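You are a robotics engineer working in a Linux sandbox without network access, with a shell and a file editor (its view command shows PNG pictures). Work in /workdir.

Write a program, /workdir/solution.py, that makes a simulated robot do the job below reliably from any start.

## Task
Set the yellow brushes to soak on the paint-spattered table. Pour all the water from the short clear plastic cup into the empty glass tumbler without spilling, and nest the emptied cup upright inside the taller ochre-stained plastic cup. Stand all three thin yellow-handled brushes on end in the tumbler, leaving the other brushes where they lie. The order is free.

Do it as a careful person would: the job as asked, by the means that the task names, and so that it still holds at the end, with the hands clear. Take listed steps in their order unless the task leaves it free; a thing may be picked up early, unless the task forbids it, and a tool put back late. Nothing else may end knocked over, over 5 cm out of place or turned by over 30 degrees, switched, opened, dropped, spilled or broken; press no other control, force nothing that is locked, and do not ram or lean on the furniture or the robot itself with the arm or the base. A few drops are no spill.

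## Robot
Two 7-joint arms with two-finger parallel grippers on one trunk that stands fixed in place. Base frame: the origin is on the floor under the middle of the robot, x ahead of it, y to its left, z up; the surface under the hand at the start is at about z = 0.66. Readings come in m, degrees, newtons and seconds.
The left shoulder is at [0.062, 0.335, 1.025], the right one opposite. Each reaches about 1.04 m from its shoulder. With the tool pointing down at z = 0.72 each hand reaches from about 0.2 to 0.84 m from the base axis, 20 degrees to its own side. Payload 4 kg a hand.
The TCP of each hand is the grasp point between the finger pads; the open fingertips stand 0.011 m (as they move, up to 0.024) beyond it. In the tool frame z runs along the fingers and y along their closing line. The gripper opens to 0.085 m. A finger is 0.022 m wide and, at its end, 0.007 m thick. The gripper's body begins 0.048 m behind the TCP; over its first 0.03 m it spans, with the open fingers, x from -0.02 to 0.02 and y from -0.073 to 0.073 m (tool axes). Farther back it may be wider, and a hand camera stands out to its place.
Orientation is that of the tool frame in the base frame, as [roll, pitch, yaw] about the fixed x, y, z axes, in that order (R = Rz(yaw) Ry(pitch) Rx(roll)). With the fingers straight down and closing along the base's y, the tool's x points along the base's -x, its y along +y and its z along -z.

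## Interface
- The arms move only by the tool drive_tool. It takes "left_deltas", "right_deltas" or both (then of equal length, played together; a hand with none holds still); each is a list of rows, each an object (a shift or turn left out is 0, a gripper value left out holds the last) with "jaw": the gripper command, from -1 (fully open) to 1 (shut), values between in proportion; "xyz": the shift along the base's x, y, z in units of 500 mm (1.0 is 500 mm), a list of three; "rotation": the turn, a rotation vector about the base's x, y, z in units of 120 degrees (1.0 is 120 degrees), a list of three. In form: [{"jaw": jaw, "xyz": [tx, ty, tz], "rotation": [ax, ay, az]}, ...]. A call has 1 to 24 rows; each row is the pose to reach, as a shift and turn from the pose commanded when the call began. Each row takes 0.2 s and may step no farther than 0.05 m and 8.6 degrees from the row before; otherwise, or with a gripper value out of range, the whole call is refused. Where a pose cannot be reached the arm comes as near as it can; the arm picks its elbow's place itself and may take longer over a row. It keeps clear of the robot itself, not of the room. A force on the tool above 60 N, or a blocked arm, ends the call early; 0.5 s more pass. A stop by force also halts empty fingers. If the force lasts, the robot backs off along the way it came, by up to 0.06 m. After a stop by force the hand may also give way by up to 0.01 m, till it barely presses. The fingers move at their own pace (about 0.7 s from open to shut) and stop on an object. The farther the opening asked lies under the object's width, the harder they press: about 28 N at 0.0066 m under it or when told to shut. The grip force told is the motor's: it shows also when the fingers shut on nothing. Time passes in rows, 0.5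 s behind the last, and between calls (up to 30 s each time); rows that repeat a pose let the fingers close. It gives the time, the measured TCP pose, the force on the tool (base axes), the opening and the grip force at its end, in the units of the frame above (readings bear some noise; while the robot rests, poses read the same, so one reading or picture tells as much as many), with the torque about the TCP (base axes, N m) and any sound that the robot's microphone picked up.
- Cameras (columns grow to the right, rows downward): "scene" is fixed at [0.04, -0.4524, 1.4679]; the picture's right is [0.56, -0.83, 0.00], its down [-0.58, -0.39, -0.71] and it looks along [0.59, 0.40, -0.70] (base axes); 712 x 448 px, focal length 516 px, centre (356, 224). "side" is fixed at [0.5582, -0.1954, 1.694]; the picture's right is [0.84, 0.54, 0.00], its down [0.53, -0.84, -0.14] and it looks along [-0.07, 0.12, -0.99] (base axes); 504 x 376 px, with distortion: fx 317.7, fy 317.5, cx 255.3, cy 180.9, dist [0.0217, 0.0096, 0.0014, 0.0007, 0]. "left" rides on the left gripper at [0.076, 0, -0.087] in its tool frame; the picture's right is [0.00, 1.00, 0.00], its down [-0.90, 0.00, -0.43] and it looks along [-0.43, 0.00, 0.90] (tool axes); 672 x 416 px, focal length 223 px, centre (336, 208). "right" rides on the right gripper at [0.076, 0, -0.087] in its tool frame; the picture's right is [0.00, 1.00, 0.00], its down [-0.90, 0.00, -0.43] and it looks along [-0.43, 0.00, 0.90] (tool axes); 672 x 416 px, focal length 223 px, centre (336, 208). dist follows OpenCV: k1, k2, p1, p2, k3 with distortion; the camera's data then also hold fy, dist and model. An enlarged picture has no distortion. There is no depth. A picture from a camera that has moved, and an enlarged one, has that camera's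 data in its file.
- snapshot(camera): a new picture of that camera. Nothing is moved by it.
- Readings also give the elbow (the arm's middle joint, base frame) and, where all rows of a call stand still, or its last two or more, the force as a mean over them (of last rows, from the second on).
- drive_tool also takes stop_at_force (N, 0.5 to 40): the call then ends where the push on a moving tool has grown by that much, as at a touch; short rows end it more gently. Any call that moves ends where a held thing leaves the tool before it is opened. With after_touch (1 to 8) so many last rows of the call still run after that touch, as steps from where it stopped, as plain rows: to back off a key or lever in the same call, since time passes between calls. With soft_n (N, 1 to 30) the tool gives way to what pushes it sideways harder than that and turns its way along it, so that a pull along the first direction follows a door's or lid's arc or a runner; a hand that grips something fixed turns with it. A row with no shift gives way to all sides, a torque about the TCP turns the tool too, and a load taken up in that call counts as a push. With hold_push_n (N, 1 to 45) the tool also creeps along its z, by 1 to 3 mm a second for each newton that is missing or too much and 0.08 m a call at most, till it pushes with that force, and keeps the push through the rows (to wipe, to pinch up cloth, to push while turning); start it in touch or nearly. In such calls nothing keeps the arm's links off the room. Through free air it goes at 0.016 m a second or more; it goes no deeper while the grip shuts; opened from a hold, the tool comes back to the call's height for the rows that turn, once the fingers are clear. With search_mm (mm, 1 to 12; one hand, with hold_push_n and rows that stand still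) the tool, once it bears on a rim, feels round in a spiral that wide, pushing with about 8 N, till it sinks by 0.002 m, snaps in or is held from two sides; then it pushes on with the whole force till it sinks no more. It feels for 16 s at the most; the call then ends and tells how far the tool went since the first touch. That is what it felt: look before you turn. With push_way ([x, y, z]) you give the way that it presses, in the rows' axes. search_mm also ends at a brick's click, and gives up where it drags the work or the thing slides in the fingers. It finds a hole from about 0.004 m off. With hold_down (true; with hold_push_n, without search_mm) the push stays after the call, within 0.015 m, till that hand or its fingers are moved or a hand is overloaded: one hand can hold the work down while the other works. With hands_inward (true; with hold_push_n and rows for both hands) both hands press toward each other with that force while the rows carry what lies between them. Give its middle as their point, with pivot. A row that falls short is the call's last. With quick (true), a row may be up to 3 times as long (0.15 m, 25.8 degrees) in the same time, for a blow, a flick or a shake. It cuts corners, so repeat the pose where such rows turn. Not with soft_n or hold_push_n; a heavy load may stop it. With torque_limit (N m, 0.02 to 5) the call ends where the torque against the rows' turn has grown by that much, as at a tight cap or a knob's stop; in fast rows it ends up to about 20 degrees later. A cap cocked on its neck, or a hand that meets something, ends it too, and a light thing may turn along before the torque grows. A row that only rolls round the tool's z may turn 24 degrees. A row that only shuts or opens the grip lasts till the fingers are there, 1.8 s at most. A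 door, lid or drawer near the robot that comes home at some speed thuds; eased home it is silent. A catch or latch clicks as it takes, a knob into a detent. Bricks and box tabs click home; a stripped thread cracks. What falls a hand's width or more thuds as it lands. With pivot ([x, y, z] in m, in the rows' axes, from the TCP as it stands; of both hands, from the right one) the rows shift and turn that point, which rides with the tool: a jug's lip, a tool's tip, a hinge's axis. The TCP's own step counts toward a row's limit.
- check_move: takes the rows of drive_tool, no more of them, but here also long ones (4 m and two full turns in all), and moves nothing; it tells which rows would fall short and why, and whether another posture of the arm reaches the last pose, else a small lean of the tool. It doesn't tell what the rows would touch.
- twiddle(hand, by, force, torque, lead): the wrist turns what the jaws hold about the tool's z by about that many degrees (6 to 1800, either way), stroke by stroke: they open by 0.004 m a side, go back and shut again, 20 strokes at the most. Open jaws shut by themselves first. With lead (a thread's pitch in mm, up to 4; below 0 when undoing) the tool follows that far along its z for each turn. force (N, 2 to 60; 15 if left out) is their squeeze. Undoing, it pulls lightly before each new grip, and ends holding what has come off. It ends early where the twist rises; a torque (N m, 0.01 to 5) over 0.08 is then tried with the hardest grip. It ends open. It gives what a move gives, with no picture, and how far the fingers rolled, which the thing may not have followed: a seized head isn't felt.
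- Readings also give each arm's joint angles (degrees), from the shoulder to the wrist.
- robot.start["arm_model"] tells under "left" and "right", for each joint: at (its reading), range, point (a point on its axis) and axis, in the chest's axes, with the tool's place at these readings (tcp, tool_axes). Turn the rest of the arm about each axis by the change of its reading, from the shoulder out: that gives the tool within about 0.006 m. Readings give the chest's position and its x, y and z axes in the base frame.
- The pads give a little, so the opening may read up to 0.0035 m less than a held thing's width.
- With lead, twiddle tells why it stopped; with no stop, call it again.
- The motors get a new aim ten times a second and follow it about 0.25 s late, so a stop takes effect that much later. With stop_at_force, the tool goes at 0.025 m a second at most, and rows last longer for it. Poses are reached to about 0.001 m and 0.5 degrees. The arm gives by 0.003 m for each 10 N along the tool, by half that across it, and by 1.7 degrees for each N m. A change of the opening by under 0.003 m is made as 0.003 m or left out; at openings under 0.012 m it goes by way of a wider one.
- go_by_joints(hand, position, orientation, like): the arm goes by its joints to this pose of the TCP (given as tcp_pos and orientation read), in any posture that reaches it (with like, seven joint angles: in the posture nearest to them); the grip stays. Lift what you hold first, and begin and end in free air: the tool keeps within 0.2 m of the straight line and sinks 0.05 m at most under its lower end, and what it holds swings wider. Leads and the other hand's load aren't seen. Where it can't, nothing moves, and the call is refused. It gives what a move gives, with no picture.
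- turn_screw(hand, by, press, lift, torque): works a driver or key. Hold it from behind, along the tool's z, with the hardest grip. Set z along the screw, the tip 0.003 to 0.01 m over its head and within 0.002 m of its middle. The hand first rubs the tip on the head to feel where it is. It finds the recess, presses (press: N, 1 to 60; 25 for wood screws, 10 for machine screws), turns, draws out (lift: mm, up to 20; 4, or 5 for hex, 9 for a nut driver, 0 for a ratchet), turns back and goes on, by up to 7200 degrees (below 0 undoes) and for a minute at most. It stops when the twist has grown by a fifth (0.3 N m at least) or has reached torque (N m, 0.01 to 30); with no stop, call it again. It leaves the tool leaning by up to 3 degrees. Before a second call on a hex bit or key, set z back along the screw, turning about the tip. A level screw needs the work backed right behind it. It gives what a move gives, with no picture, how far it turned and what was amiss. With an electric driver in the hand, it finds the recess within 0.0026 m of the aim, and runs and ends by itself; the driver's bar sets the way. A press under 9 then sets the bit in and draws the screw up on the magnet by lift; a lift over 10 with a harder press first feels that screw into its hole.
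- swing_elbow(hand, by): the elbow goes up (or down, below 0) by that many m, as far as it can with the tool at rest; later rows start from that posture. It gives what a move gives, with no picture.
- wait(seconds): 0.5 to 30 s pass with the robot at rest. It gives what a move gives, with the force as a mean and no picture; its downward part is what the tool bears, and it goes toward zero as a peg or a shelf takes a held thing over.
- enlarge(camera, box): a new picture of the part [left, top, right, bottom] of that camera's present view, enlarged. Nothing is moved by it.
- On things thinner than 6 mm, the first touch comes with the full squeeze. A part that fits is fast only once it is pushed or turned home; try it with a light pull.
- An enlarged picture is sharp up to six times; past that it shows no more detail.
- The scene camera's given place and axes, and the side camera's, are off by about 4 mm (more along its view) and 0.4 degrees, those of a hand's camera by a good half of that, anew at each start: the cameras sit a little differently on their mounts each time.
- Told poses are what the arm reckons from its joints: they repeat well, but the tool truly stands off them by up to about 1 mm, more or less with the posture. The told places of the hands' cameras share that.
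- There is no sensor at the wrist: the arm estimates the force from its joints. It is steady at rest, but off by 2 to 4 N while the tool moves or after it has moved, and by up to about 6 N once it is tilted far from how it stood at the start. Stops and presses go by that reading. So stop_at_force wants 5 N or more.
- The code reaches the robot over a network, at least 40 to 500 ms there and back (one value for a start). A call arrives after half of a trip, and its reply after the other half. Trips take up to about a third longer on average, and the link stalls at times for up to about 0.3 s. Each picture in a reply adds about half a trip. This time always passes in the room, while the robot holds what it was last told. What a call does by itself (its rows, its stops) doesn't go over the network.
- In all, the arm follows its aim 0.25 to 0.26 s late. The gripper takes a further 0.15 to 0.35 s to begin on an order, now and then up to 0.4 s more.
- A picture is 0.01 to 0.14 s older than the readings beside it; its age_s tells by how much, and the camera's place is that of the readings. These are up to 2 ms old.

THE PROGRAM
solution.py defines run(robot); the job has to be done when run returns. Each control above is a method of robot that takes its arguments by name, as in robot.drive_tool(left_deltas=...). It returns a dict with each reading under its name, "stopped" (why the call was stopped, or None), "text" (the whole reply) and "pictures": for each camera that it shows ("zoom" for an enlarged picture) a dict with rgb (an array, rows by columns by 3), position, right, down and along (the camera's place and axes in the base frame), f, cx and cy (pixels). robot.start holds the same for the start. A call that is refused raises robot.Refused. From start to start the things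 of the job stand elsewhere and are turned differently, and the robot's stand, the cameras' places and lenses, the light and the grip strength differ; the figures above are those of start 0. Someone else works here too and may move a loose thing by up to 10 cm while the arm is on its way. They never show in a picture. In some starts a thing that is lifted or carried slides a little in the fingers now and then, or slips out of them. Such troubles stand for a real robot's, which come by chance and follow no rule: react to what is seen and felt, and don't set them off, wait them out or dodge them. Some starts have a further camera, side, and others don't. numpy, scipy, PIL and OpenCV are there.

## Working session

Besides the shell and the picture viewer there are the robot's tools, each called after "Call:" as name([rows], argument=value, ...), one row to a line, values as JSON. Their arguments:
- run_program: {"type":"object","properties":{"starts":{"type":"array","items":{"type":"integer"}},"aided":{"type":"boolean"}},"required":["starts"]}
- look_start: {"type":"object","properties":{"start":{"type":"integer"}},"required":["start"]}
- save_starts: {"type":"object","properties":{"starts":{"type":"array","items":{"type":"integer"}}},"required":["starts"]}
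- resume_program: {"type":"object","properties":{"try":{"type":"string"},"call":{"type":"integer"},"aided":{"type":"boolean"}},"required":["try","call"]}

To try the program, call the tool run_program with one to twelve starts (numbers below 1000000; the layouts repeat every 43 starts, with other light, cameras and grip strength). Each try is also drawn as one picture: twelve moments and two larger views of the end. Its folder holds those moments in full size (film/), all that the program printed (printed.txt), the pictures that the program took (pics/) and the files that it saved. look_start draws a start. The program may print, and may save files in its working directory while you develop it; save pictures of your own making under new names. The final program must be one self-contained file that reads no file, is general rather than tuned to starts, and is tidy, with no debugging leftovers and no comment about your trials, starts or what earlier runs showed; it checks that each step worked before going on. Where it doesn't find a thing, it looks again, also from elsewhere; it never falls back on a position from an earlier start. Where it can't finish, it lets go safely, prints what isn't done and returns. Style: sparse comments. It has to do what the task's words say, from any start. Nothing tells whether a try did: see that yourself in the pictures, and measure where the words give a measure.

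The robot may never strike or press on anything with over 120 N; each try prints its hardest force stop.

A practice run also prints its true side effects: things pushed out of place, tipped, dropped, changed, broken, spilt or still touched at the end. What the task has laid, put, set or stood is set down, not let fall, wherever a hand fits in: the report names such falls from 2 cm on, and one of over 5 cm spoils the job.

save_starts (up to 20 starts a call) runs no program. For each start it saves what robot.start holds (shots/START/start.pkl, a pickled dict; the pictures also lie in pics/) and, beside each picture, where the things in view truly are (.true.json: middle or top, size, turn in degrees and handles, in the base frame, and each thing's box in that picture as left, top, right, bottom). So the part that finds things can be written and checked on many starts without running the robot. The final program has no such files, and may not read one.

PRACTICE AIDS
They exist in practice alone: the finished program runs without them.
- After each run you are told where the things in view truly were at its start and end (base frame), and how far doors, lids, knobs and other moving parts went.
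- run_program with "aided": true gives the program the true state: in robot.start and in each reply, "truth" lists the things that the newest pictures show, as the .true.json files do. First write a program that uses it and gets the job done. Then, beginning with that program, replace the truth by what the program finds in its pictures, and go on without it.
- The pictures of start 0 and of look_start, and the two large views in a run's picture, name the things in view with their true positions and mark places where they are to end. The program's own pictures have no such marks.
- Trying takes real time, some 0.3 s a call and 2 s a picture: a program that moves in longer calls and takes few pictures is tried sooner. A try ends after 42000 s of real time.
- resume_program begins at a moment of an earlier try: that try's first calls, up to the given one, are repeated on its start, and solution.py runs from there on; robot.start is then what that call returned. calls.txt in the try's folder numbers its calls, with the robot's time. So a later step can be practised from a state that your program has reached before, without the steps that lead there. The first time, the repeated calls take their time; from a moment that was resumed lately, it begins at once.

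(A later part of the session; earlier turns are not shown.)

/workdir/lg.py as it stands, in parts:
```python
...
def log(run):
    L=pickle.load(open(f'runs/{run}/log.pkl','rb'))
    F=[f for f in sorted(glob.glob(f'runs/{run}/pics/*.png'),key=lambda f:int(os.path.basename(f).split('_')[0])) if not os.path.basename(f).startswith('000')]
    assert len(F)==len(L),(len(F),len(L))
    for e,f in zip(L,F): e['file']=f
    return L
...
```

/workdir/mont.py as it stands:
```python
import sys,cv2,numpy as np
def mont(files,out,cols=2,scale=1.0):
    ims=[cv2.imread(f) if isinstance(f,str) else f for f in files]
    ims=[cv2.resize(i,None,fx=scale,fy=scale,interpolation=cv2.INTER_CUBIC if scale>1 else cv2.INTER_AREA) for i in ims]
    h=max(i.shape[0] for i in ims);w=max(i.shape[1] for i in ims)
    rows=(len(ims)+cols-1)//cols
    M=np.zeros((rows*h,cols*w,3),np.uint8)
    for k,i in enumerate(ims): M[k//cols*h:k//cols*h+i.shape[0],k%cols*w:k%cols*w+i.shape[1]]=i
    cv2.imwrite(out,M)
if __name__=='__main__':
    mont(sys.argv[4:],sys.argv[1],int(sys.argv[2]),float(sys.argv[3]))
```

Call:
run_program(starts=[2,3,4,5,6,7,8,9,10,11,12,28], aided=true)

```text
start 2: the program ran to its end; ended at 238 s after 150 calls; force stops 0; side effects: none; picture: runs/011_start2/film.png
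truly, at the start (base frame, m): plastic water cup middle [0.622, -0.127, 0.699], turned -135.0 degrees; brush glass middle [0.559, -0.035, 0.71], turned -135.0 degrees; ochre-stained cup middle [0.675, -0.315, 0.796], turned -135.0 degrees; fine brush middle [0.433, -0.06, 0.663], turned 38.0 degrees; fine brush middle [0.407, -0.138, 0.663], turned -135.0 degrees; fine brush middle [0.496, -0.185, 0.663], turned 18.0 degrees; waterfall panel middle [0.536, -0.487, 1.274], turned -135.0 degrees; pale lily slat middle [0.636, 0.296, 0.981], turned -45.0 degrees; square-headed lily slat middle [0.576, 0.356, 0.982], turned -45.0 degrees; grape slat middle [0.699, 0.233, 0.98], turned -45.0 degrees; coppered lily slat middle [0.518, 0.413, 0.979], turned -45.0 degrees; red ochre pot lid middle [0.554, -0.36, 0.736], turned -134.0 degrees; oval painted panel middle [0.798, -0.223, 1.15], turned -135.0 degrees; dark green pot lid middle [0.512, -0.402, 0.736], turned -137.0 degrees; fine brush middle [0.709, -0.181, 0.849], turned 32.0 degrees; fine brush middle [0.591, -0.347, 0.742], turned 50.0 degrees
truly, at the end (base frame, m): plastic water cup middle [0.675, -0.315, 0.807], turned -170.0 degrees; brush glass middle [0.559, -0.035, 0.71], turned -135.0 degrees; ochre-stained cup middle [0.674, -0.316, 0.796], turned -132.0 degrees; fine brush middle [0.593, -0.012, 0.782], turned -144.0 degrees; fine brush middle [0.576, -0.039, 0.757], turned 179.0 degrees; fine brush middle [0.564, -0.039, 0.749], turned 145.0 degrees; coppered lily slat middle [0.518, 0.413, 0.979], turned -45.0 degrees; square-headed lily slat middle [0.576, 0.356, 0.982], turned -45.0 degrees; water lily slat middle [0.462, 0.469, 0.979], turned -45.0 degrees; fine brush middle [0.709,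 -0.181, 0.849], turned 32.0 degrees; pale lily slat middle [0.636, 0.296, 0.981], turned -45.0 degrees; laurel slat middle [0.407, 0.524, 0.976], turned -45.0 degrees; picture card middle [0.747, -0.155, 0.845], turned -135.0 degrees; grape slat middle [0.699, 0.233, 0.98], turned -45.0 degrees; silvered olive slat middle [0.352, 0.579, 0.975], turned -45.0 degrees; green earth pot lid middle [0.638, -0.275, 0.736], turned -133.0 degrees

start 3: the program ran to its end; ended at 251 s after 149 calls; force stops 0; side effects: none; picture: runs/011_start3/film.png
truly, at the start (base frame, m): plastic water cup middle [0.622, -0.127, 0.699], turned -135.0 degrees; brush glass middle [0.544, -0.065, 0.71], turned -143.0 degrees; ochre-stained cup middle [0.675, -0.315, 0.796], turned -135.0 degrees; fine brush middle [0.392, -0.018, 0.663], turned 35.0 degrees; fine brush middle [0.407, -0.138, 0.663], turned -135.0 degrees; fine brush middle [0.453, -0.184, 0.663], turned -135.0 degrees; waterfall panel middle [0.536, -0.487, 1.274], turned -135.0 degrees; dark green pot lid middle [0.512, -0.402, 0.736], turned -137.0 degrees; round painted panel middle [0.434, -0.598, 0.82], turned -135.0 degrees; red ochre pot lid middle [0.554, -0.36, 0.736], turned -134.0 degrees; burnt umber pot lid middle [0.554, -0.444, 0.736], turned -134.0 degrees; fine brush middle [0.591, -0.347, 0.742], turned 50.0 degrees; pale lily slat middle [0.636, 0.296, 0.981], turned -45.0 degrees; square-headed lily slat middle [0.576, 0.356, 0.982], turned -45.0 degrees; fine brush middle [0.601, -0.399, 0.742], turned 51.0 degrees; violet pot lid middle [0.596, -0.318, 0.736], turned -136.0 degrees
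truly, at the end (base frame, m): plastic water cup middle [0.674, -0.32, 0.809], turned -171.0 degrees; brush glass middle [0.544, -0.065, 0.71], turned -143.0 degrees; ochre-stained cup middle [0.674, -0.321, 0.796], turned -126.0 degrees; fine brush middle [0.586, -0.056, 0.782], turned -166.0 degrees; fine brush middle [0.566, -0.051, 0.755], turned -171.0 degrees; fine brush middle [0.548, -0.055, 0.748], turned -129.0 degrees; coppered lily slat middle [0.518, 0.413, 0.979], turned -45.0 degrees; square-headed lily slat middle [0.576, 0.356, 0.982], turned -45.0 degrees; water lily slat middle [0.462, 0.469, 0.979], turned -45.0 degrees; pale lily slat middle [0.636, 0.296, 0.981], turned -45.0 degrees; laurel slat middle [0.407, 0.524, 0.976], turned -45.0 degrees; grape slat middle [0.699, 0.233, 0.98], turned -45.0 degrees; silvered olive slat middle [0.352, 0.579, 0.975], turned -45.0 degrees; red ochre pot lid middle [0.554, -0.36, 0.736], turned -134.0 degrees; fine brush middle [0.709, -0.181, 0.849], turned 32.0 degrees; violet pot lid middle [0.596, -0.318, 0.736], turned -136.0 degrees

start 4: the program ran to its end; ended at 208 s after 147 calls; force stops 0; side effects: none; picture: runs/011_start4/film.png
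truly, at the start (base frame, m): plastic water cup middle [0.63, -0.114, 0.699], turned 138.0 degrees; brush glass middle [0.559, -0.035, 0.71], turned -135.0 degrees; ochre-stained cup middle [0.675, -0.315, 0.796], turned -135.0 degrees; fine brush middle [0.368, -0.085, 0.663], turned -135.0 degrees; fine brush middle [0.398, -0.101, 0.663], turned 49.0 degrees; fine brush middle [0.453, -0.184, 0.663], turned -135.0 degrees; waterfall panel middle [0.536, -0.487, 1.274], turned -135.0 degrees; round painted panel middle [0.434, -0.598, 0.82], turned -135.0 degrees; dark green pot lid middle [0.512, -0.402, 0.736], turned -137.0 degrees; square-headed lily slat middle [0.576, 0.356, 0.982], turned -45.0 degrees; pale lily slat middle [0.636, 0.296, 0.981], turned -45.0 degrees; red ochre pot lid middle [0.554, -0.36, 0.736], turned -134.0 degrees; burnt umber pot lid middle [0.554, -0.444, 0.736], turned -134.0 degrees; fine brush middle [0.591, -0.347, 0.742], turned 50.0 degrees; coppered lily slat middle [0.518, 0.413, 0.979], turned -45.0 degrees; fine brush middle [0.601, -0.399, 0.742], turned 51.0 degrees
truly, at the end (base frame, m): plastic water cup middle [0.675, -0.314, 0.8], turned 105.0 degrees; brush glass middle [0.559, -0.035, 0.71], turned -135.0 degrees; ochre-stained cup middle [0.675, -0.314, 0.796], turned -135.0 degrees; fine brush middle [0.575, 0.004, 0.782], turned -109.0 degrees; fine brush middle [0.579, -0.049, 0.754], turned 156.0 degrees; fine brush middle [0.564, -0.033, 0.749], turned -151.0 degrees; coppered lily slat middle [0.518, 0.413, 0.979], turned -45.0 degrees; square-headed lily slat middle [0.576, 0.356, 0.982], turned -45.0 degrees; water lily slat middle [0.462, 0.469, 0.979], turned -45.0 degrees; pale lily slat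 middle [0.636, 0.296, 0.981], turned -45.0 degrees; laurel slat middle [0.407, 0.524, 0.976], turned -45.0 degrees; red ochre pot lid middle [0.554, -0.36, 0.736], turned -134.0 degrees; dark green pot lid middle [0.512, -0.402, 0.736], turned -137.0 degrees; violet pot lid middle [0.596, -0.318, 0.736], turned -136.0 degrees; fine brush middle [0.591, -0.347, 0.742], turned 50.0 degrees; fine brush middle [0.52, -0.27, 0.662], turned 49.0 degrees

start 5: the program ran to its end; ended at 225 s after 153 calls; force stops 0; side effects: none; picture: runs/011_start5/film.png
truly, at the start (base frame, m): plastic water cup middle [0.552, -0.198, 0.699], turned -135.0 degrees; brush glass middle [0.471, -0.112, 0.71], turned 79.0 degrees; ochre-stained cup middle [0.605, -0.385, 0.796], turned -135.0 degrees; fine brush middle [0.334, -0.146, 0.663], turned 48.0 degrees; fine brush middle [0.324, -0.218, 0.663], turned 48.0 degrees; fine brush middle [0.394, -0.292, 0.663], turned -170.0 degrees; waterfall panel middle [0.465, -0.557, 1.274], turned -135.0 degrees; grape slat middle [0.628, 0.163, 0.98], turned -45.0 degrees; pale lily slat middle [0.566, 0.225, 0.981], turned -45.0 degrees; round painted panel middle [0.364, -0.669, 0.82], turned -135.0 degrees; oval painted panel middle [0.728, -0.294, 1.15], turned -135.0 degrees; dark green pot lid middle [0.441, -0.472, 0.736], turned -137.0 degrees; square-headed lily slat middle [0.506, 0.285, 0.982], turned -45.0 degrees; burnt umber pot lid middle [0.484, -0.515, 0.736], turned -134.0 degrees; red ochre pot lid middle [0.483, -0.43, 0.736], turned -134.0 degrees; fine brush middle [0.53, -0.47, 0.742], turned 51.0 degrees
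truly, at the end (base frame, m): plastic water cup middle [0.604, -0.386, 0.8], turned -75.0 degrees; brush glass middle [0.471, -0.112, 0.71], turned 79.0 degrees; ochre-stained cup middle [0.604, -0.386, 0.796], turned -135.0 degrees; fine brush middle [0.513, -0.116, 0.783], turned 176.0 degrees; fine brush middle [0.483, -0.125, 0.757], turned 135.0 degrees; fine brush middle [0.474, -0.105, 0.749], turned -149.0 degrees; coppered lily slat middle [0.448, 0.343, 0.979], turned -45.0 degrees; square-headed lily slat middle [0.506, 0.285, 0.982], turned -45.0 degrees; water lily slat middle [0.392, 0.399, 0.979], turned -45.0 degrees; fine brush middle [0.638, -0.252, 0.849], turned 32.0 degrees; pale lily slat middle [0.566, 0.225, 0.981], turned -45.0 degrees; laurel slat middle [0.336, 0.453, 0.976], turned -45.0 degrees; picture card middle [0.676, -0.226, 0.845], turned -135.0 degrees; silvered olive slat middle [0.281, 0.508, 0.975], turned -45.0 degrees; grape slat middle [0.628, 0.163, 0.98], turned -45.0 degrees; green earth pot lid middle [0.567, -0.346, 0.736], turned -133.0 degrees

start 6: the program ran to its end; ended at 249 s after 160 calls; force stops 0; side effects: none; picture: runs/011_start6/film.png
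truly, at the start (base frame, m): plastic water cup middle [0.602, -0.124, 0.699], turned 29.0 degrees; brush glass middle [0.559, -0.035, 0.71], turned -135.0 degrees; ochre-stained cup middle [0.675, -0.315, 0.796], turned -135.0 degrees; fine brush middle [0.368, -0.085, 0.663], turned -135.0 degrees; fine brush middle [0.409, -0.11, 0.663], turned -151.0 degrees; fine brush middle [0.459, -0.21, 0.663], turned -178.0 degrees; grape slat middle [0.699, 0.233, 0.98], turned -45.0 degrees; waterfall panel middle [0.536, -0.487, 1.274], turned -135.0 degrees; pale lily slat middle [0.636, 0.296, 0.981], turned -45.0 degrees; square-headed lily slat middle [0.576, 0.356, 0.982], turned -45.0 degrees; fine brush middle [0.709, -0.181, 0.849], turned 32.0 degrees; picture card middle [0.747, -0.155, 0.845], turned -135.0 degrees; oval painted panel middle [0.798, -0.223, 1.15], turned -135.0 degrees; coppered lily slat middle [0.518, 0.413, 0.979], turned -45.0 degrees; paint rag middle [0.558, 0.087, 0.678], its own corners [[0.489, 0.135, 0.658], [0.566, 0.02, 0.662], [0.615, 0.035, 0.664], [0.547, 0.152, 0.661]], 35% lying open; rinsing mug middle [0.66, 0.08, 0.696], turned 90.0 degrees
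truly, at the end (base frame, m): plastic water cup middle [0.675, -0.314, 0.8], turned -14.0 degrees; brush glass middle [0.559, -0.035, 0.71], turned -135.0 degrees; ochre-stained cup middle [0.675, -0.314, 0.796], turned -134.0 degrees; fine brush middle [0.574, 0.004, 0.783], turned -106.0 degrees; fine brush middle [0.579, -0.049, 0.754], turned 153.0 degrees; fine brush middle [0.567, -0.033, 0.748], turned -166.0 degrees; coppered lily slat middle [0.518, 0.413, 0.979], turned -45.0 degrees; square-headed lily slat middle [0.576, 0.356, 0.982], turned -45.0 degrees; water lily slat middle [0.462, 0.469, 0.979], turned -45.0 degrees; pale lily slat middle [0.636, 0.296, 0.981], turned -45.0 degrees; laurel slat middle [0.407, 0.524, 0.976], turned -45.0 degrees; silvered olive slat middle [0.352, 0.579, 0.975], turned -45.0 degrees; grape slat middle [0.699, 0.233, 0.98], turned -45.0 degrees; red ochre pot lid middle [0.554, -0.36, 0.736], turned -134.0 degrees; fine brush middle [0.709, -0.181, 0.849], turned 32.0 degrees; violet pot lid middle [0.596, -0.318, 0.736], turned -136.0 degrees

start 7: the program ran to its end; ended at 188 s after 148 calls; force stops 0; side effects: none; picture: runs/011_start7/film.png
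truly, at the start (base frame, m): plastic water cup middle [0.622, -0.127, 0.699], turned -135.0 degrees; brush glass middle [0.526, -0.014, 0.71], turned -105.0 degrees; ochre-stained cup middle [0.675, -0.315, 0.796], turned -135.0 degrees; fine brush middle [0.368, -0.085, 0.663], turned -135.0 degrees; fine brush middle [0.4, -0.129, 0.663], turned 31.0 degrees; fine brush middle [0.479, -0.161, 0.663], turned 41.0 degrees; waterfall panel middle [0.536, -0.487, 1.274], turned -135.0 degrees; pale lily slat middle [0.636, 0.296, 0.981], turned -45.0 degrees; square-headed lily slat middle [0.576, 0.356, 0.982], turned -45.0 degrees; grape slat middle [0.699, 0.233, 0.98], turned -45.0 degrees; coppered lily slat middle [0.518, 0.413, 0.979], turned -45.0 degrees; oval painted panel middle [0.798, -0.223, 1.15], turned -135.0 degrees; water lily slat middle [0.462, 0.469, 0.979], turned -45.0 degrees; dark green pot lid middle [0.512, -0.402, 0.736], turned -137.0 degrees; red ochre pot lid middle [0.554, -0.36, 0.736], turned -134.0 degrees; fine brush middle [0.709, -0.181, 0.849], turned 32.0 degrees
truly, at the end (base frame, m): plastic water cup middle [0.675, -0.315, 0.8], turned -165.0 degrees; brush glass middle [0.526, -0.014, 0.71], turned -105.0 degrees; ochre-stained cup middle [0.675, -0.315, 0.796], turned -135.0 degrees; fine brush middle [0.566, -0.002, 0.782], turned -165.0 degrees; fine brush middle [0.552, -0.016, 0.755], turned -158.0 degrees; fine brush middle [0.533, -0.02, 0.748], turned 158.0 degrees; fine brush middle [0.709, -0.181, 0.849], turned 32.0 degrees; coppered lily slat middle [0.518, 0.413, 0.979], turned -45.0 degrees; square-headed lily slat middle [0.576, 0.356, 0.982], turned -45.0 degrees; water lily slat middle [0.462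, 0.469, 0.979], turned -45.0 degrees; picture card middle [0.747, -0.155, 0.845], turned -135.0 degrees; pale lily slat middle [0.636, 0.296, 0.981], turned -45.0 degrees; oval painted panel middle [0.798, -0.223, 1.15], turned -135.0 degrees; laurel slat middle [0.407, 0.524, 0.976], turned -45.0 degrees; green earth pot lid middle [0.638, -0.275, 0.736], turned -133.0 degrees; violet pot lid middle [0.596, -0.318, 0.736], turned -136.0 degrees

start 8: the program ran to its end; ended at 74 s after 58 calls; force stops 0; side effects: water cup tipped; brush was pushed out of place; ochre cup was pushed out of place; picture: runs/011_start8/film.png
truly, at the start (base frame, m): plastic water cup middle [0.627, -0.088, 0.699], turned 139.0 degrees; brush glass middle [0.53, -0.033, 0.71], turned 73.0 degrees; ochre-stained cup middle [0.675, -0.315, 0.796], turned -135.0 degrees; fine brush middle [0.368, -0.085, 0.663], turned -135.0 degrees; fine brush middle [0.407, -0.138, 0.663], turned -135.0 degrees; fine brush middle [0.496, -0.18, 0.663], turned 90.0 degrees; waterfall panel middle [0.536, -0.487, 1.274], turned -135.0 degrees; pale lily slat middle [0.636, 0.296, 0.981], turned -45.0 degrees; grape slat middle [0.699, 0.233, 0.98], turned -45.0 degrees; square-headed lily slat middle [0.576, 0.356, 0.982], turned -45.0 degrees; oval painted panel middle [0.798, -0.223, 1.15], turned -135.0 degrees; dark green pot lid middle [0.512, -0.402, 0.736], turned -137.0 degrees; red ochre pot lid middle [0.554, -0.36, 0.736], turned -134.0 degrees; fine brush middle [0.591, -0.347, 0.742], turned 50.0 degrees; coppered lily slat middle [0.518, 0.413, 0.979], turned -45.0 degrees; violet pot lid middle [0.596, -0.318, 0.736], turned -136.0 degrees
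truly, at the end (base frame, m): plastic water cup middle [0.536, -0.17, 0.713], turned -44.0 degrees; brush glass middle [0.528, -0.032, 0.71], turned 77.0 degrees; ochre-stained cup middle [0.62, -0.386, 0.799], turned -153.0 degrees; fine brush middle [0.368, -0.085, 0.663], turned -135.0 degrees; fine brush middle [0.407, -0.138, 0.663], turned -135.0 degrees; fine brush middle [0.496, -0.18, 0.663], turned 90.0 degrees; fine brush middle [0.64, -0.187, 0.849], turned 122.0 degrees; picture card middle [0.753, -0.165, 0.845], turned -129.0 degrees; green earth pot lid middle [0.638, -0.276, 0.736], turned -133.0 degrees; dark blue pot lid middle [0.692, -0.221, 0.736], turned -137.0 degrees; fine brush middle [0.811, -0.203, 0.849], turned 50.0 degrees; grey pot lid middle [0.679, -0.32, 0.736], turned -132.0 degrees; wicker basket middle [0.745, -0.163, 0.792], turned -133.0 degrees; violet pot lid middle [0.596, -0.318, 0.736], turned -136.0 degrees; black pot lid middle [0.735, -0.264, 0.736], turned -134.0 degrees; fine brush middle [0.592, -0.348, 0.742], turned 50.0 degrees
EXC stopped in row 6 (right hand): the held thing left the tool; the commanded pose is now the measured one

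start 9: the program ran to its end; ended at 208 s after 157 calls; force stops 0; side effects: none; picture: runs/011_start9/film.png
truly, at the start (base frame, m): plastic water cup middle [0.616, -0.107, 0.699], turned -144.0 degrees; brush glass middle [0.547, -0.028, 0.71], turned 87.0 degrees; ochre-stained cup middle [0.675, -0.315, 0.796], turned -135.0 degrees; fine brush middle [0.364, -0.094, 0.663], turned -137.0 degrees; fine brush middle [0.407, -0.138, 0.663], turned -135.0 degrees; fine brush middle [0.489, -0.189, 0.663], turned -89.0 degrees; waterfall panel middle [0.536, -0.487, 1.274], turned -135.0 degrees; square-headed lily slat middle [0.576, 0.356, 0.982], turned -45.0 degrees; pale lily slat middle [0.636, 0.296, 0.981], turned -45.0 degrees; oval painted panel middle [0.798, -0.223, 1.15], turned -135.0 degrees; coppered lily slat middle [0.518, 0.413, 0.979], turned -45.0 degrees; grape slat middle [0.699, 0.233, 0.98], turned -45.0 degrees; fine brush middle [0.709, -0.181, 0.849], turned 32.0 degrees; dark green pot lid middle [0.512, -0.402, 0.736], turned -137.0 degrees; red ochre pot lid middle [0.554, -0.36, 0.736], turned -134.0 degrees; water lily slat middle [0.462, 0.469, 0.979], turned -45.0 degrees
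truly, at the end (base frame, m): plastic water cup middle [0.675, -0.314, 0.8], turned 165.0 degrees; brush glass middle [0.547, -0.028, 0.71], turned 87.0 degrees; ochre-stained cup middle [0.675, -0.314, 0.796], turned -135.0 degrees; fine brush middle [0.568, 0.009, 0.782], turned -116.0 degrees; fine brush middle [0.569, -0.038, 0.754], turned 173.0 degrees; fine brush middle [0.558, -0.035, 0.746], turned 158.0 degrees; coppered lily slat middle [0.518, 0.413, 0.979], turned -45.0 degrees; square-headed lily slat middle [0.576, 0.356, 0.982], turned -45.0 degrees; water lily slat middle [0.462, 0.469, 0.979], turned -45.0 degrees; fine brush middle [0.709, -0.181, 0.849], turned 32.0 degrees; pale lily slat middle [0.636, 0.296, 0.981], turned -45.0 degrees; laurel slat middle [0.407, 0.524, 0.976], turned -45.0 degrees; picture card middle [0.747, -0.156, 0.845], turned -135.0 degrees; grape slat middle [0.699, 0.233, 0.98], turned -45.0 degrees; silvered olive slat middle [0.352, 0.579, 0.975], turned -45.0 degrees; green earth pot lid middle [0.638, -0.276, 0.736], turned -133.0 degrees

start 10: the program ran to its end; ended at 223 s after 160 calls; force stops 0; side effects: none; picture: runs/011_start10/film.png
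truly, at the start (base frame, m): plastic water cup middle [0.658, -0.233, 0.699], turned -135.0 degrees; brush glass middle [0.594, -0.141, 0.71], turned -135.0 degrees; ochre-stained cup middle [0.711, -0.421, 0.796], turned -135.0 degrees; fine brush middle [0.403, -0.191, 0.663], turned -135.0 degrees; fine brush middle [0.45, -0.214, 0.663], turned 48.0 degrees; fine brush middle [0.485, -0.27, 0.663], turned 65.0 degrees; pale lily slat middle [0.672, 0.19, 0.981], turned -45.0 degrees; grape slat middle [0.734, 0.127, 0.98], turned -45.0 degrees; waterfall panel middle [0.571, -0.593, 1.274], turned -135.0 degrees; square-headed lily slat middle [0.612, 0.25, 0.982], turned -45.0 degrees; coppered lily slat middle [0.554, 0.307, 0.979], turned -45.0 degrees; water lily slat middle [0.498, 0.363, 0.979], turned -45.0 degrees; dark green pot lid middle [0.547, -0.508, 0.736], turned -137.0 degrees; round painted panel middle [0.47, -0.704, 0.82], turned -135.0 degrees; red ochre pot lid middle [0.589, -0.466, 0.736], turned -134.0 degrees; fine brush middle [0.627, -0.453, 0.742], turned 50.0 degrees
truly, at the end (base frame, m): plastic water cup middle [0.711, -0.42, 0.8], turned -165.0 degrees; brush glass middle [0.594, -0.141, 0.71], turned -135.0 degrees; ochre-stained cup middle [0.711, -0.42, 0.796], turned -135.0 degrees; fine brush middle [0.628, -0.117, 0.782], turned -139.0 degrees; fine brush middle [0.608, -0.161, 0.754], turned 134.0 degrees; fine brush middle [0.601, -0.136, 0.749], turned -168.0 degrees; coppered lily slat middle [0.554, 0.307, 0.979], turned -45.0 degrees; square-headed lily slat middle [0.612, 0.25, 0.982], turned -45.0 degrees; water lily slat middle [0.498, 0.363, 0.979], turned -45.0 degrees; pale lily slat middle [0.672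, 0.19, 0.981], turned -45.0 degrees; laurel slat middle [0.443, 0.418, 0.976], turned -45.0 degrees; fine brush middle [0.745, -0.287, 0.849], turned 32.0 degrees; grape slat middle [0.734, 0.127, 0.98], turned -45.0 degrees; silvered olive slat middle [0.387, 0.473, 0.975], turned -45.0 degrees; violet pot lid middle [0.631, -0.424, 0.736], turned -136.0 degrees; fine brush middle [0.556, -0.376, 0.662], turned 49.0 degrees

start 11: the program ran to its end; ended at 206 s after 146 calls; force stops 0; side effects: none; picture: runs/011_start11/film.png
truly, at the start (base frame, m): plastic water cup middle [0.596, -0.196, 0.699], turned -144.0 degrees; brush glass middle [0.559, -0.106, 0.71], turned -135.0 degrees; ochre-stained cup middle [0.675, -0.385, 0.796], turned -135.0 degrees; fine brush middle [0.343, -0.175, 0.663], turned -129.0 degrees; fine brush middle [0.407, -0.209, 0.663], turned -135.0 degrees; fine brush middle [0.448, -0.231, 0.663], turned -122.0 degrees; waterfall panel middle [0.536, -0.558, 1.274], turned -135.0 degrees; pale lily slat middle [0.636, 0.225, 0.981], turned -45.0 degrees; grape slat middle [0.699, 0.163, 0.98], turned -45.0 degrees; square-headed lily slat middle [0.576, 0.285, 0.982], turned -45.0 degrees; round painted panel middle [0.434, -0.669, 0.82], turned -135.0 degrees; coppered lily slat middle [0.518, 0.343, 0.979], turned -45.0 degrees; dark green pot lid middle [0.512, -0.473, 0.736], turned -137.0 degrees; red ochre pot lid middle [0.554, -0.43, 0.736], turned -134.0 degrees; burnt umber pot lid middle [0.554, -0.515, 0.736], turned -134.0 degrees; oval painted panel middle [0.798, -0.294, 1.15], turned -135.0 degrees
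truly, at the end (base frame, m): plastic water cup middle [0.674, -0.385, 0.808], turned -155.0 degrees; brush glass middle [0.559, -0.106, 0.71], turned -135.0 degrees; ochre-stained cup middle [0.675, -0.385, 0.796], turned -135.0 degrees; fine brush middle [0.575, -0.067, 0.782], turned -107.0 degrees; fine brush middle [0.58, -0.119, 0.754], turned 155.0 degrees; fine brush middle [0.566, -0.102, 0.748], turned -159.0 degrees; coppered lily slat middle [0.518, 0.343, 0.979], turned -45.0 degrees; square-headed lily slat middle [0.576, 0.285, 0.982], turned -45.0 degrees; water lily slat middle [0.462, 0.398, 0.979], turned -45.0 degrees; pale lily slat middle [0.636, 0.225, 0.981], turned -45.0 degrees; laurel slat middle [0.407, 0.453, 0.976], turned -45.0 degrees; fine brush middle [0.709, -0.252, 0.849], turned 32.0 degrees; silvered olive slat middle [0.352, 0.508, 0.975], turned -45.0 degrees; grape slat middle [0.699, 0.163, 0.98], turned -45.0 degrees; violet pot lid middle [0.596, -0.388, 0.736], turned -136.0 degrees; fine brush middle [0.52, -0.341, 0.662], turned 49.0 degrees

start 12: the program ran to its end; ended at 252 s after 155 calls; force stops 0; side effects: none; picture: runs/011_start12/film.png
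truly, at the start (base frame, m): plastic water cup middle [0.622, -0.127, 0.699], turned -135.0 degrees; brush glass middle [0.559, -0.035, 0.71], turned -135.0 degrees; ochre-stained cup middle [0.675, -0.315, 0.796], turned -135.0 degrees; fine brush middle [0.368, -0.085, 0.663], turned -135.0 degrees; fine brush middle [0.407, -0.117, 0.663], turned -135.0 degrees; fine brush middle [0.467, -0.192, 0.663], turned 173.0 degrees; waterfall panel middle [0.536, -0.487, 1.274], turned -135.0 degrees; grape slat middle [0.699, 0.233, 0.98], turned -45.0 degrees; pale lily slat middle [0.636, 0.296, 0.981], turned -45.0 degrees; square-headed lily slat middle [0.576, 0.356, 0.982], turned -45.0 degrees; oval painted panel middle [0.798, -0.223, 1.15], turned -135.0 degrees; fine brush middle [0.709, -0.181, 0.849], turned 32.0 degrees; picture card middle [0.747, -0.155, 0.845], turned -135.0 degrees; coppered lily slat middle [0.518, 0.413, 0.979], turned -45.0 degrees; paint rag middle [0.558, 0.087, 0.678], its own corners [[0.489, 0.135, 0.658], [0.566, 0.02, 0.662], [0.615, 0.035, 0.664], [0.547, 0.152, 0.661]], 35% lying open; rinsing mug middle [0.66, 0.08, 0.696], turned 90.0 degrees
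truly, at the end (base frame, m): plastic water cup middle [0.675, -0.314, 0.807], turned -173.0 degrees; brush glass middle [0.559, -0.035, 0.71], turned -135.0 degrees; ochre-stained cup middle [0.675, -0.314, 0.796], turned -135.0 degrees; fine brush middle [0.594, -0.013, 0.783], turned -140.0 degrees; fine brush middle [0.574, -0.054, 0.754], turned 135.0 degrees; fine brush middle [0.566, -0.038, 0.748], turned 176.0 degrees; coppered lily slat middle [0.518, 0.413, 0.979], turned -45.0 degrees; square-headed lily slat middle [0.576, 0.356, 0.982], turned -45.0 degrees; water lily slat middle [0.462, 0.469, 0.979], turned -45.0 degrees; pale lily slat middle [0.636, 0.296, 0.981], turned -45.0 degrees; laurel slat middle [0.407, 0.524, 0.976], turned -45.0 degrees; fine brush middle [0.713, -0.185, 0.849], turned 35.0 degrees; grape slat middle [0.699, 0.233, 0.98], turned -45.0 degrees; silvered olive slat middle [0.352, 0.579, 0.975], turned -45.0 degrees; picture card middle [0.749, -0.158, 0.845], turned -132.0 degrees; violet pot lid middle [0.596, -0.318, 0.736], turned -136.0 degrees

start 28: the program ran to its end; ended at 207 s after 140 calls; force stops 0; side effects: none; picture: runs/011_start28/film.png
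truly, at the start (base frame, m): plastic water cup middle [0.63, 0.25, 0.699], turned -90.0 degrees; brush glass middle [0.498, 0.234, 0.71], turned 152.0 degrees; ochre-stained cup middle [0.8, 0.155, 0.796], turned -90.0 degrees; fine brush middle [0.42, 0.1, 0.663], turned -90.0 degrees; fine brush middle [0.479, 0.068, 0.663], turned -107.0 degrees; fine brush middle [0.597, 0.104, 0.663], turned -109.0 degrees; pale lily slat middle [0.341, 0.559, 0.981], turned 0.0 degrees; grape slat middle [0.429, 0.559, 0.98], turned 0.0 degrees; square-headed lily slat middle [0.256, 0.559, 0.982], turned 0.0 degrees; waterfall panel middle [0.823, -0.066, 1.274], turned -90.0 degrees; coppered lily slat middle [0.174, 0.559, 0.979], turned 0.0 degrees; water lily slat middle [0.095, 0.559, 0.979], turned 0.0 degrees
truly, at the end (base frame, m): plastic water cup middle [0.804, 0.165, 0.8], turned -72.0 degrees; brush glass middle [0.498, 0.234, 0.71], turned 152.0 degrees; ochre-stained cup middle [0.804, 0.165, 0.796], turned -102.0 degrees; fine brush middle [0.492, 0.276, 0.782], turned -81.0 degrees; fine brush middle [0.504, 0.249, 0.758], turned -118.0 degrees; fine brush middle [0.491, 0.237, 0.749], turned -53.0 degrees; fine brush middle [0.73, 0.275, 0.849], turned 78.0 degrees; picture card middle [0.738, 0.32, 0.845], turned -89.0 degrees; oval painted panel middle [0.822, 0.306, 1.15], turned -90.0 degrees; green earth pot lid middle [0.746, 0.156, 0.736], turned -88.0 degrees; wicker basket middle [0.742, 0.312, 0.792], turned -88.0 degrees; violet pot lid middle [0.746, 0.097, 0.736], turned -91.0 degrees; dark blue pot lid middle [0.746, 0.233, 0.736], turned -92.0 degrees; pale lily slat middle [0.341, 0.559, 0.981], turned 0.0 degrees; fine brush middle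 [0.808, 0.328, 0.849], turned 90.0 degrees; square-headed lily slat middle [0.256, 0.559, 0.982], turned 0.0 degrees
```

```bash
cd /workdir && python3 lg.py $(cd runs; ls -d 011_*); for s in 2 3 8 11 12 28; do echo == $s; grep -v "^  \|^brush\|^touch" runs/011_start$s/say.txt | sed 's/ t [0-9.]* w/ w/; s/err //' | cut -c1-90 | head -16 | tr '\n' ';'; echo; done; grep -h "REFUSED\|FAILED\|MOVED" runs/011_*/say.txt | cut -c1-250
```

```text
011_start12 ('fine brush', 0.26) moved between ('prebrush', 115.5) and ('lowbrush', 118.0) [0.042 0.034 0.   ] yaw -135.0 -135.0
011_start28 ('ochre-stained cup', 0) moved between ('above', 74.7) and ('in', 78.6) [0.004 0.01  0.   ] yaw -90.0 -103.0
011_start3 ('ochre-stained cup', 0) moved between ('above', 90.5) and ('in', 94.5) [-0.001 -0.006  0.   ] yaw -135.0 -126.0
011_start6 ('fine brush', 0.26) moved between ('prebrush', 109.9) and ('lowbrush', 112.5) [0.017 0.025 0.   ] yaw -135.0 -135.0
011_start8 ('ochre-stained cup', 0) moved between ('Lprenest', 69.3) and ('above', 71.9) [-0.014 -0.031  0.001] yaw -135.0 -126.0
011_start9 ('fine brush', 0.193) moved between ('prebrush', 126.9) and ('lowbrush', 128.9) [-0.004  0.088  0.   ] yaw -135.0 -139.0
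== 2
41 (array([195.,  32., 210., -60.]), 1, (0.014), (0.011));grip w 0.0069 36.8 [-1. -0.  0.] tilt 1;lift1 w 0.0069 36.3 [-2. -1.  1.] tilt 1;lift2 w 0.0069 36.3 [-1. -1.  1.] tilt 1;over w 0.0069 36.3 [-1. -1.  1.] tilt 1;tilt28 w 0.0069 36.5 [-2. -1.  1.] tilt 29;tilt56 w 0.0069 36.5 [-1. -1.  1.] tilt 57;tilt84 w 0.0069 36.2 [-0. -1.  1.] tilt 85;tilt112 w 0.0069 36.1 [-1. -1.  1.] tilt 113;back w 0.0069 35.8 [-1. -1.  1.] tilt 1;((325.0), (0.009));prenest w 0.0063 35.9 [-4. -1.  3.] tilt 32;above w 0.0063 35.3 [-3.  0.  3.] tilt 32;in w 0.0063 36.0 [-3. -1.  3.] tilt 2;
== 3
45 (array([195.,  32.,  60.,  60.]), 1, (0.013), (0.011));grip w 0.0069 26.4 [-2. -2.  2.] tilt 0;lift1 w 0.0069 26.3 [-2. -1.  2.] tilt 1;lift2 w 0.0069 26.7 [-3. -2.  2.] tilt 1;over w 0.0069 26.6 [-1. -1.  2.] tilt 1;tilt28 w 0.0064 26.3 [-2. -1.  1.] tilt 29;tilt56 w 0.0064 26.5 [-2. -2.  1.] tilt 57;tilt84 w 0.0064 26.2 [-1. -2.  2.] tilt 85;tilt112 w 0.0064 26.0 [-1. -2.  2.] tilt 112;back w 0.0064 26.1 [-2. -1.  4.] tilt 2;((325.0), (0.009));prenest w 0.006 25.3 [-7.  0.  7.] tilt 36;above w 0.006 26.0 [-7. -0.  6.] tilt 36;in w 0.006 26.0 [-6. -1.  5.] tilt 5;ASTRAY right [ 41.  36.  -5. 123.  -6.  -2.  -1.] [ 40.  36.  -6. 123. -15.  -2.   8.];
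== 8
48 (array([345., -32., 210.,   0.]), 0, (0.024), (0.01));grip w 0.0069 23.2 [-2. -1.  2.] tilt 1;lift1 w 0.0027 19.0 [ 2. -0. 15.] tilt 6;lift2 w 0.0027 18.8 [ 5.  3. 18.] tilt 7;over w 0.0036 19.5 [ 2. 19. 25.] tilt 26;tilt28 w 0.0033 19.0 [ 3.  8. 23.] tilt 34;tilt56 w 0.0027 18.7 [ 2.  4. 20.] tilt 56;tilt84 w 0.0027 19.2 [ 2.  4. 21.] tilt 83;tilt112 w 0.0027 18.7 [ 2.  0. 19.] tilt 107;back w 0.0033 18.7 [ 8. 15. 24.] tilt 20;((55.0), (0.009));prenest w 0.0033 18.9 [11. 15. 22.] tilt 25;above w 0.0027 17.6 [24.  3.  6.] tilt 14;Traceback (most recent call last):;<run_path>.Failed: stopped in row 6 (right hand): the held thing left the tool; the comman;
== 11
75 (array([165.,  32.,  60.,  60.]), 1, (0.012), (0.011));grip w 0.0068 26.4 [-1.  1.  1.] tilt 1;lift1 w 0.0068 26.5 [-1.  1.  1.] tilt 1;lift2 w 0.0068 26.3 [-2.  1.  1.] tilt 1;over w 0.0068 26.8 [-3.  1.  2.] tilt 1;tilt28 w 0.0068 26.9 [-3.  1.  2.] tilt 28;tilt56 w 0.0068 26.7 [-3.  1.  1.] tilt 56;tilt84 w 0.0068 26.7 [-3.  1.  1.] tilt 84;tilt112 w 0.0068 26.4 [-3.  1.  0.] tilt 112;back w 0.0068 26.0 [-2. -0.  1.] tilt 1;((355.0), (0.009));prenest w 0.0068 26.3 [-1.  0.  1.] tilt 29;above w 0.0068 26.4 [-1.  1.  1.] tilt 29;in w 0.0068 26.2 [-2.  1.  2.] tilt 1;
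== 12
ASTRAY right [ 59.  46.  36. 111.  10.   9. 102.] [ 59.  47.  37. 111.   3.   9. 108.];41 (array([195.,  32.,  60.,  60.]), 1, (0.014), (0.011));grip w 0.0068 33.6 [-2.  0.  1.] tilt 1;lift1 w 0.0068 33.9 [-2. -0.  2.] tilt 1;lift2 w 0.0068 33.9 [-1.  0.  2.] tilt 1;over w 0.0068 33.2 [-2.  0.  2.] tilt 1;tilt28 w 0.0068 33.2 [-1. -0.  2.] tilt 29;tilt56 w 0.0068 33.0 [-1. -0.  2.] tilt 57;tilt84 w 0.0068 32.9 [-1.  0.  2.] tilt 85;tilt112 w 0.0068 33.4 [-1. -0.  2.] tilt 112;back w 0.0068 32.8 [-0. -0.  2.] tilt 1;((325.0), (0.009));prenest w 0.0068 33.3 [-1. -1.  2.] tilt 29;above w 0.0068 32.7 [-2. -0.  2.] tilt 28;in w 0.0068 32.6 [-1. -1.  2.] tilt 1;MOVED low;
== 28
ASTRAY left [-105.   15. -128.   77.   20.  103.   56.] [-111.   14. -130.   77.   18.  10;ASTRAY left [-119.   20. -134.   79.   12.   99.   41.] [-125.   18. -135.   79.    9.   9;ASTRAY left [-138.   22. -140.   81.    2.   94.   30.] [-145.   20. -142.   81.   -1.   9;71 (array([ 45., -32., 210., -30.]), 0, (0.006), (0.01));grip w 0.0067 23.5 [-3. -0.  0.] tilt 1;lift1 w 0.0067 23.5 [-2. -0.  1.] tilt 1;lift2 w 0.0067 23.8 [-2.  0.  1.] tilt 1;over w 0.0064 23.6 [-5.  1.  4.] tilt 4;tilt28 w 0.0064 23.1 [-5.  0.  3.] tilt 28;tilt56 w 0.0064 23.0 [-5.  1.  4.] tilt 56;tilt84 w 0.0064 22.9 [-5.  0.  4.] tilt 84;tilt112 w 0.0064 23.1 [-5.  0.  4.] tilt 112;back w 0.0064 23.3 [-5. -0.  4.] tilt 3;((10.0), (0.007));prenest w 0.0061 22.8 [-7. -1.  6.] tilt 34;above w 0.0061 22.4 [-8. -1.  5.] tilt 34;
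MOVED low
MOVED low
REFUSED right it found no way there; nothing moved [ 23.  31.  -0. 117.  54.  -2. 116.] [ 25.  20. -12. 119.  73.  39.  71.] [array([ 23.,  31.,  -0., 117.,  54.,  -2., 116.]), array([-114.,   21., -106.,  102.,  -24.,   72.,   79.])]
MOVED low
```

```bash
cd /workdir && python3 - <<'E'
from lg import *
from mont import mont
F=[]
for s in (2,3,11,12,4,7):
    L=log(f'011_start{s}')
    for tag in('in','nested','Lnested','endz'):
        e=[e for e in L if e['tag']==tag][0]
        print(s,tag,[(t['name'][:5],t['centre'],t['tilt'],t['foot_top_z']) for t in e['truth'] if t['name'] in('plastic water cup','ochre-stained cup')])
        if s in(11,12,4) and tag!='endz':F.append(e['file'])
import os;os.system('python3 mont.py v/a.png 3 0.7 '+' '.join(F))
E
```

```text
2 in [('plast', [0.677, -0.318, 0.834], 2, [0.793, 0.875]), ('ochre', [0.675, -0.316, 0.796], 0, [0.739, 0.853])]
2 nested [('plast', [0.675, -0.315, 0.807], 1, [0.767, 0.847]), ('ochre', [0.674, -0.316, 0.796], 0, [0.739, 0.853])]
2 Lnested [('plast', [0.675, -0.315, 0.807], 1, [0.767, 0.847]), ('ochre', [0.674, -0.316, 0.796], 0, [0.739, 0.853])]
2 endz [('plast', [0.675, -0.315, 0.807], 1, [0.767, 0.847]), ('ochre', [0.674, -0.316, 0.796], 0, [0.739, 0.853])]
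3 in [('plast', [0.677, -0.322, 0.834], 5, [0.791, 0.876]), ('ochre', [0.674, -0.321, 0.796], 0, [0.739, 0.853])]
3 nested [('plast', [0.674, -0.32, 0.809], 1, [0.769, 0.849]), ('ochre', [0.674, -0.321, 0.796], 0, [0.739, 0.853])]
3 Lnested [('plast', [0.674, -0.32, 0.809], 1, [0.769, 0.849]), ('ochre', [0.674, -0.321, 0.796], 0, [0.739, 0.853])]
3 endz [('plast', [0.674, -0.32, 0.809], 1, [0.769, 0.849]), ('ochre', [0.674, -0.321, 0.796], 0, [0.739, 0.853])]
11 in [('plast', [0.677, -0.386, 0.835], 1, [0.795, 0.875]), ('ochre', [0.675, -0.385, 0.796], 0, [0.739, 0.853])]
11 nested [('plast', [0.674, -0.385, 0.808], 1, [0.768, 0.848]), ('ochre', [0.675, -0.385, 0.796], 0, [0.739, 0.853])]
11 Lnested [('plast', [0.674, -0.385, 0.808], 1, [0.768, 0.848]), ('ochre', [0.675, -0.385, 0.796], 0, [0.739, 0.853])]
11 endz [('plast', [0.674, -0.385, 0.808], 1, [0.768, 0.848]), ('ochre', [0.675, -0.385, 0.796], 0, [0.739, 0.853])]
12 in [('plast', [0.676, -0.317, 0.833], 1, [0.793, 0.874]), ('ochre', [0.675, -0.315, 0.796], 0, [0.739, 0.853])]
12 nested [('plast', [0.675, -0.314, 0.807], 1, [0.767, 0.847]), ('ochre', [0.675, -0.314, 0.796], 0, [0.739, 0.853])]
12 Lnested [('plast', [0.675, -0.314, 0.807], 1, [0.767, 0.847]), ('ochre', [0.675, -0.314, 0.796], 0, [0.739, 0.853])]
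12 endz [('plast', [0.675, -0.314, 0.807], 1, [0.767, 0.847]), ('ochre', [0.675, -0.314, 0.796], 0, [0.739, 0.853])]
4 in [('plast', [0.675, -0.317, 0.836], 1, [0.796, 0.876]), ('ochre', [0.675, -0.315, 0.796], 0, [0.739, 0.853])]
4 nested [('plast', [0.675, -0.314, 0.8], 0, [0.761, 0.839]), ('ochre', [0.675, -0.314, 0.796], 0, [0.739, 0.853])]
4 Lnested [('plast', [0.675, -0.314, 0.8], 0, [0.761, 0.839]), ('ochre', [0.675, -0.314, 0.796], 0, [0.739, 0.853])]
4 endz [('plast', [0.675, -0.314, 0.8], 0, [0.761, 0.839]), ('ochre', [0.675, -0.314, 0.796], 0, [0.739, 0.853])]
7 in [('plast', [0.679, -0.314, 0.834], 2, [0.793, 0.874]), ('ochre', [0.675, -0.315, 0.796], 0, [0.739, 0.853])]
7 nested [('plast', [0.675, -0.315, 0.8], 0, [0.761, 0.839]), ('ochre', [0.675, -0.315, 0.796], 0, [0.739, 0.853])]
7 Lnested [('plast', [0.675, -0.315, 0.8], 0, [0.761, 0.839]), ('ochre', [0.675, -0.315, 0.796], 0, [0.739, 0.853])]
7 endz [('plast', [0.675, -0.315, 0.8], 0, [0.761, 0.839]), ('ochre', [0.675, -0.315, 0.796], 0, [0.739, 0.853])]
```

View /workdir/v/a.png

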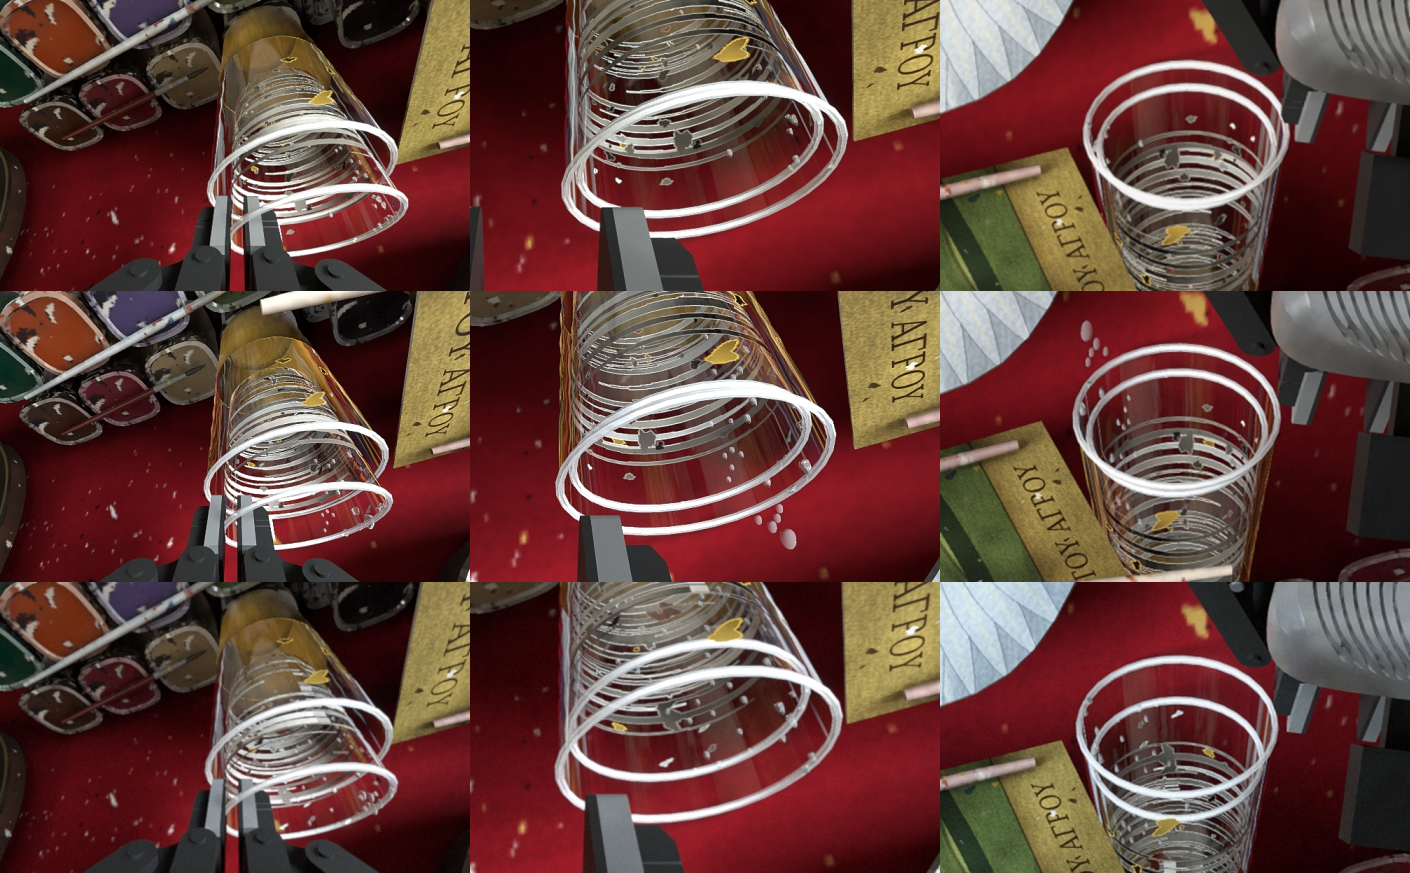

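```bash
cd /workdir && python3 - <<'E'
from lg import *
import glob
for r in sorted(glob.glob('runs/011_*')):
    r=r[5:];last={}
    if r.endswith('start8'):continue
    for e in log(r):
        for t in e['truth']:
            if t['name'] in('plastic water cup',) or (t['name']=='fine brush' and t['size'][0] in(0.26,0.193,0.168)):continue
            k=(t['name'],tuple(t['size']))
            if t['name']=='paint rag':continue
            c=np.array(t['centre'])
            if k in last and 0.0016<np.linalg.norm(c-last[k][0])<0.03: print(r,k,last[k][1],e['tag'],(c-last[k][0]).round(3))
            last[k]=(c,e['tag'])
E
grep -h "touch\|bgrip\|blift\|babove\| bin" runs/011_start{2,3,28,5}/say.txt | grep -v touch | sed 's/ t [0-9.]* w/ w/; s/err //' | cut -c1-50 | paste - - - - | head -14
```

```text
  bgrip w 0.0053 34.7 [-0.  0. -0.] (1, [0.659, 0.	  blift w 0.0053 34.7 [-0.  0.  0.] (1, [0.75, 0.7	  babove w 0.0053 34.3 [-2. -0.  0.] (77, [0.802, 	  bin w 0.0053 33.6 [-2.  0.  0.] (70, [0.671, 0.9
  bgrip w 0.005 33.9 [ 0. -0. -0.] (0, [0.659, 0.6	  blift w 0.005 34.1 [ 0. -0.  1.] (0, [0.749, 0.7	  babove w 0.005 33.8 [ 0. -0.  0.] (77, [0.804, 0	  bin w 0.005 33.9 [0. 0. 1.] (77, [0.674, 0.862])
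  bgrip w 0.005 33.6 [-1. -0. -0.] (1, [0.659, 0.6	  blift w 0.005 33.8 [-1.  0.  0.] (1, [0.749, 0.7	  babove w 0.005 34.1 [-3. -0.  0.] (76, [0.801, 0	  bin w 0.005 33.9 [-3. -1. -1.] (75, [0.671, 0.83
  bgrip w 0.0053 24.7 [ 0. -0. -1.] (0, [0.659, 0.	  blift w 0.0053 25.0 [ 0. -1. -0.] (0, [0.749, 0.	  babove w 0.0053 24.7 [-0.  1. -0.] (79, [0.804, 	  bin w 0.0053 24.5 [-0.  0. -0.] (73, [0.673, 0.9
  bgrip w 0.0053 24.2 [-1.  0. -1.] (1, [0.659, 0.	  blift w 0.0053 24.9 [-1.  0.  1.] (1, [0.75, 0.7	  babove w 0.0048 24.9 [-2. -0.  1.] (76, [0.803, 	  bin w 0.0048 24.2 [-2.  1.  0.] (76, [0.672, 0.8
  bgrip w 0.0053 24.0 [-1. -1. -1.] (0, [0.659, 0.	  blift w 0.0053 24.9 [-0. -1. -0.] (1, [0.75, 0.7	  babove w 0.0053 24.8 [-2.  0.  0.] (79, [0.803, 	  bin w 0.0053 25.3 [-0.  1. -0.] (79, [0.672, 0.8
  bgrip w 0.0052 21.3 [-0.  1. -1.] (1, [0.659, 0.	  blift w 0.0052 21.3 [-0.  1. -1.] (1, [0.751, 0.	  babove w 0.0052 21.4 [-2. -0.  1.] (76, [0.802, 	  bin w 0.0052 21.2 [-2.  1.  1.] (68, [0.672, 0.9
  bgrip w 0.0049 21.5 [-1.  1. -1.] (1, [0.659, 0.	  blift w 0.0049 21.5 [-0.  1. -0.] (1, [0.751, 0.	  babove w 0.0049 21.4 [-0.  1. -0.] (75, [0.804, 	  bin w 0.0049 21.9 [-1.  0.  0.] (76, [0.673, 0.8
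  bgrip w 0.0052 21.4 [ 1.  0. -2.] (0, [0.659, 0.	  blift w 0.0052 21.8 [ 0.  1. -1.] (1, [0.751, 0.	  babove w 0.0052 21.4 [-1.  1. -1.] (78, [0.804, 	  bin w 0.0052 22.2 [-1.  1. -1.] (79, [0.672, 0.8
  bgrip w 0.0051 21.5 [-1. -0. -0.] (1, [0.659, 0.	  blift w 0.0051 22.3 [-0.  0.  0.] (1, [0.75, 0.7	  babove w 0.0051 22.0 [ 0.  0. -0.] (77, [0.804, 	  bin w 0.0051 21.6 [ 0. -1. -0.] (69, [0.673, 0.9
  bgrip w 0.0051 21.0 [ 1. -1. -0.] (0, [0.659, 0.	  blift w 0.0051 21.8 [ 0. -1.  0.] (0, [0.75, 0.7	  babove w 0.0051 21.3 [ 1. -0. -0.] (76, [0.805, 	  bin w 0.0051 21.4 [ 1. -1. -0.] (77, [0.674, 0.8
  bgrip w 0.0051 21.2 [-0.  0. -0.] (0, [0.659, 0.	  blift w 0.0051 21.2 [ 0. -0. -1.] (0, [0.749, 0.	  babove w 0.0051 22.0 [-0. -0.  0.] (79, [0.804, 	  bin w 0.0051 21.5 [-0. -0. -0.] (79, [0.673, 0.8Traceback (most recent call last):
  File "<stdin>", line 9, in <module>
KeyError: 'size'
```

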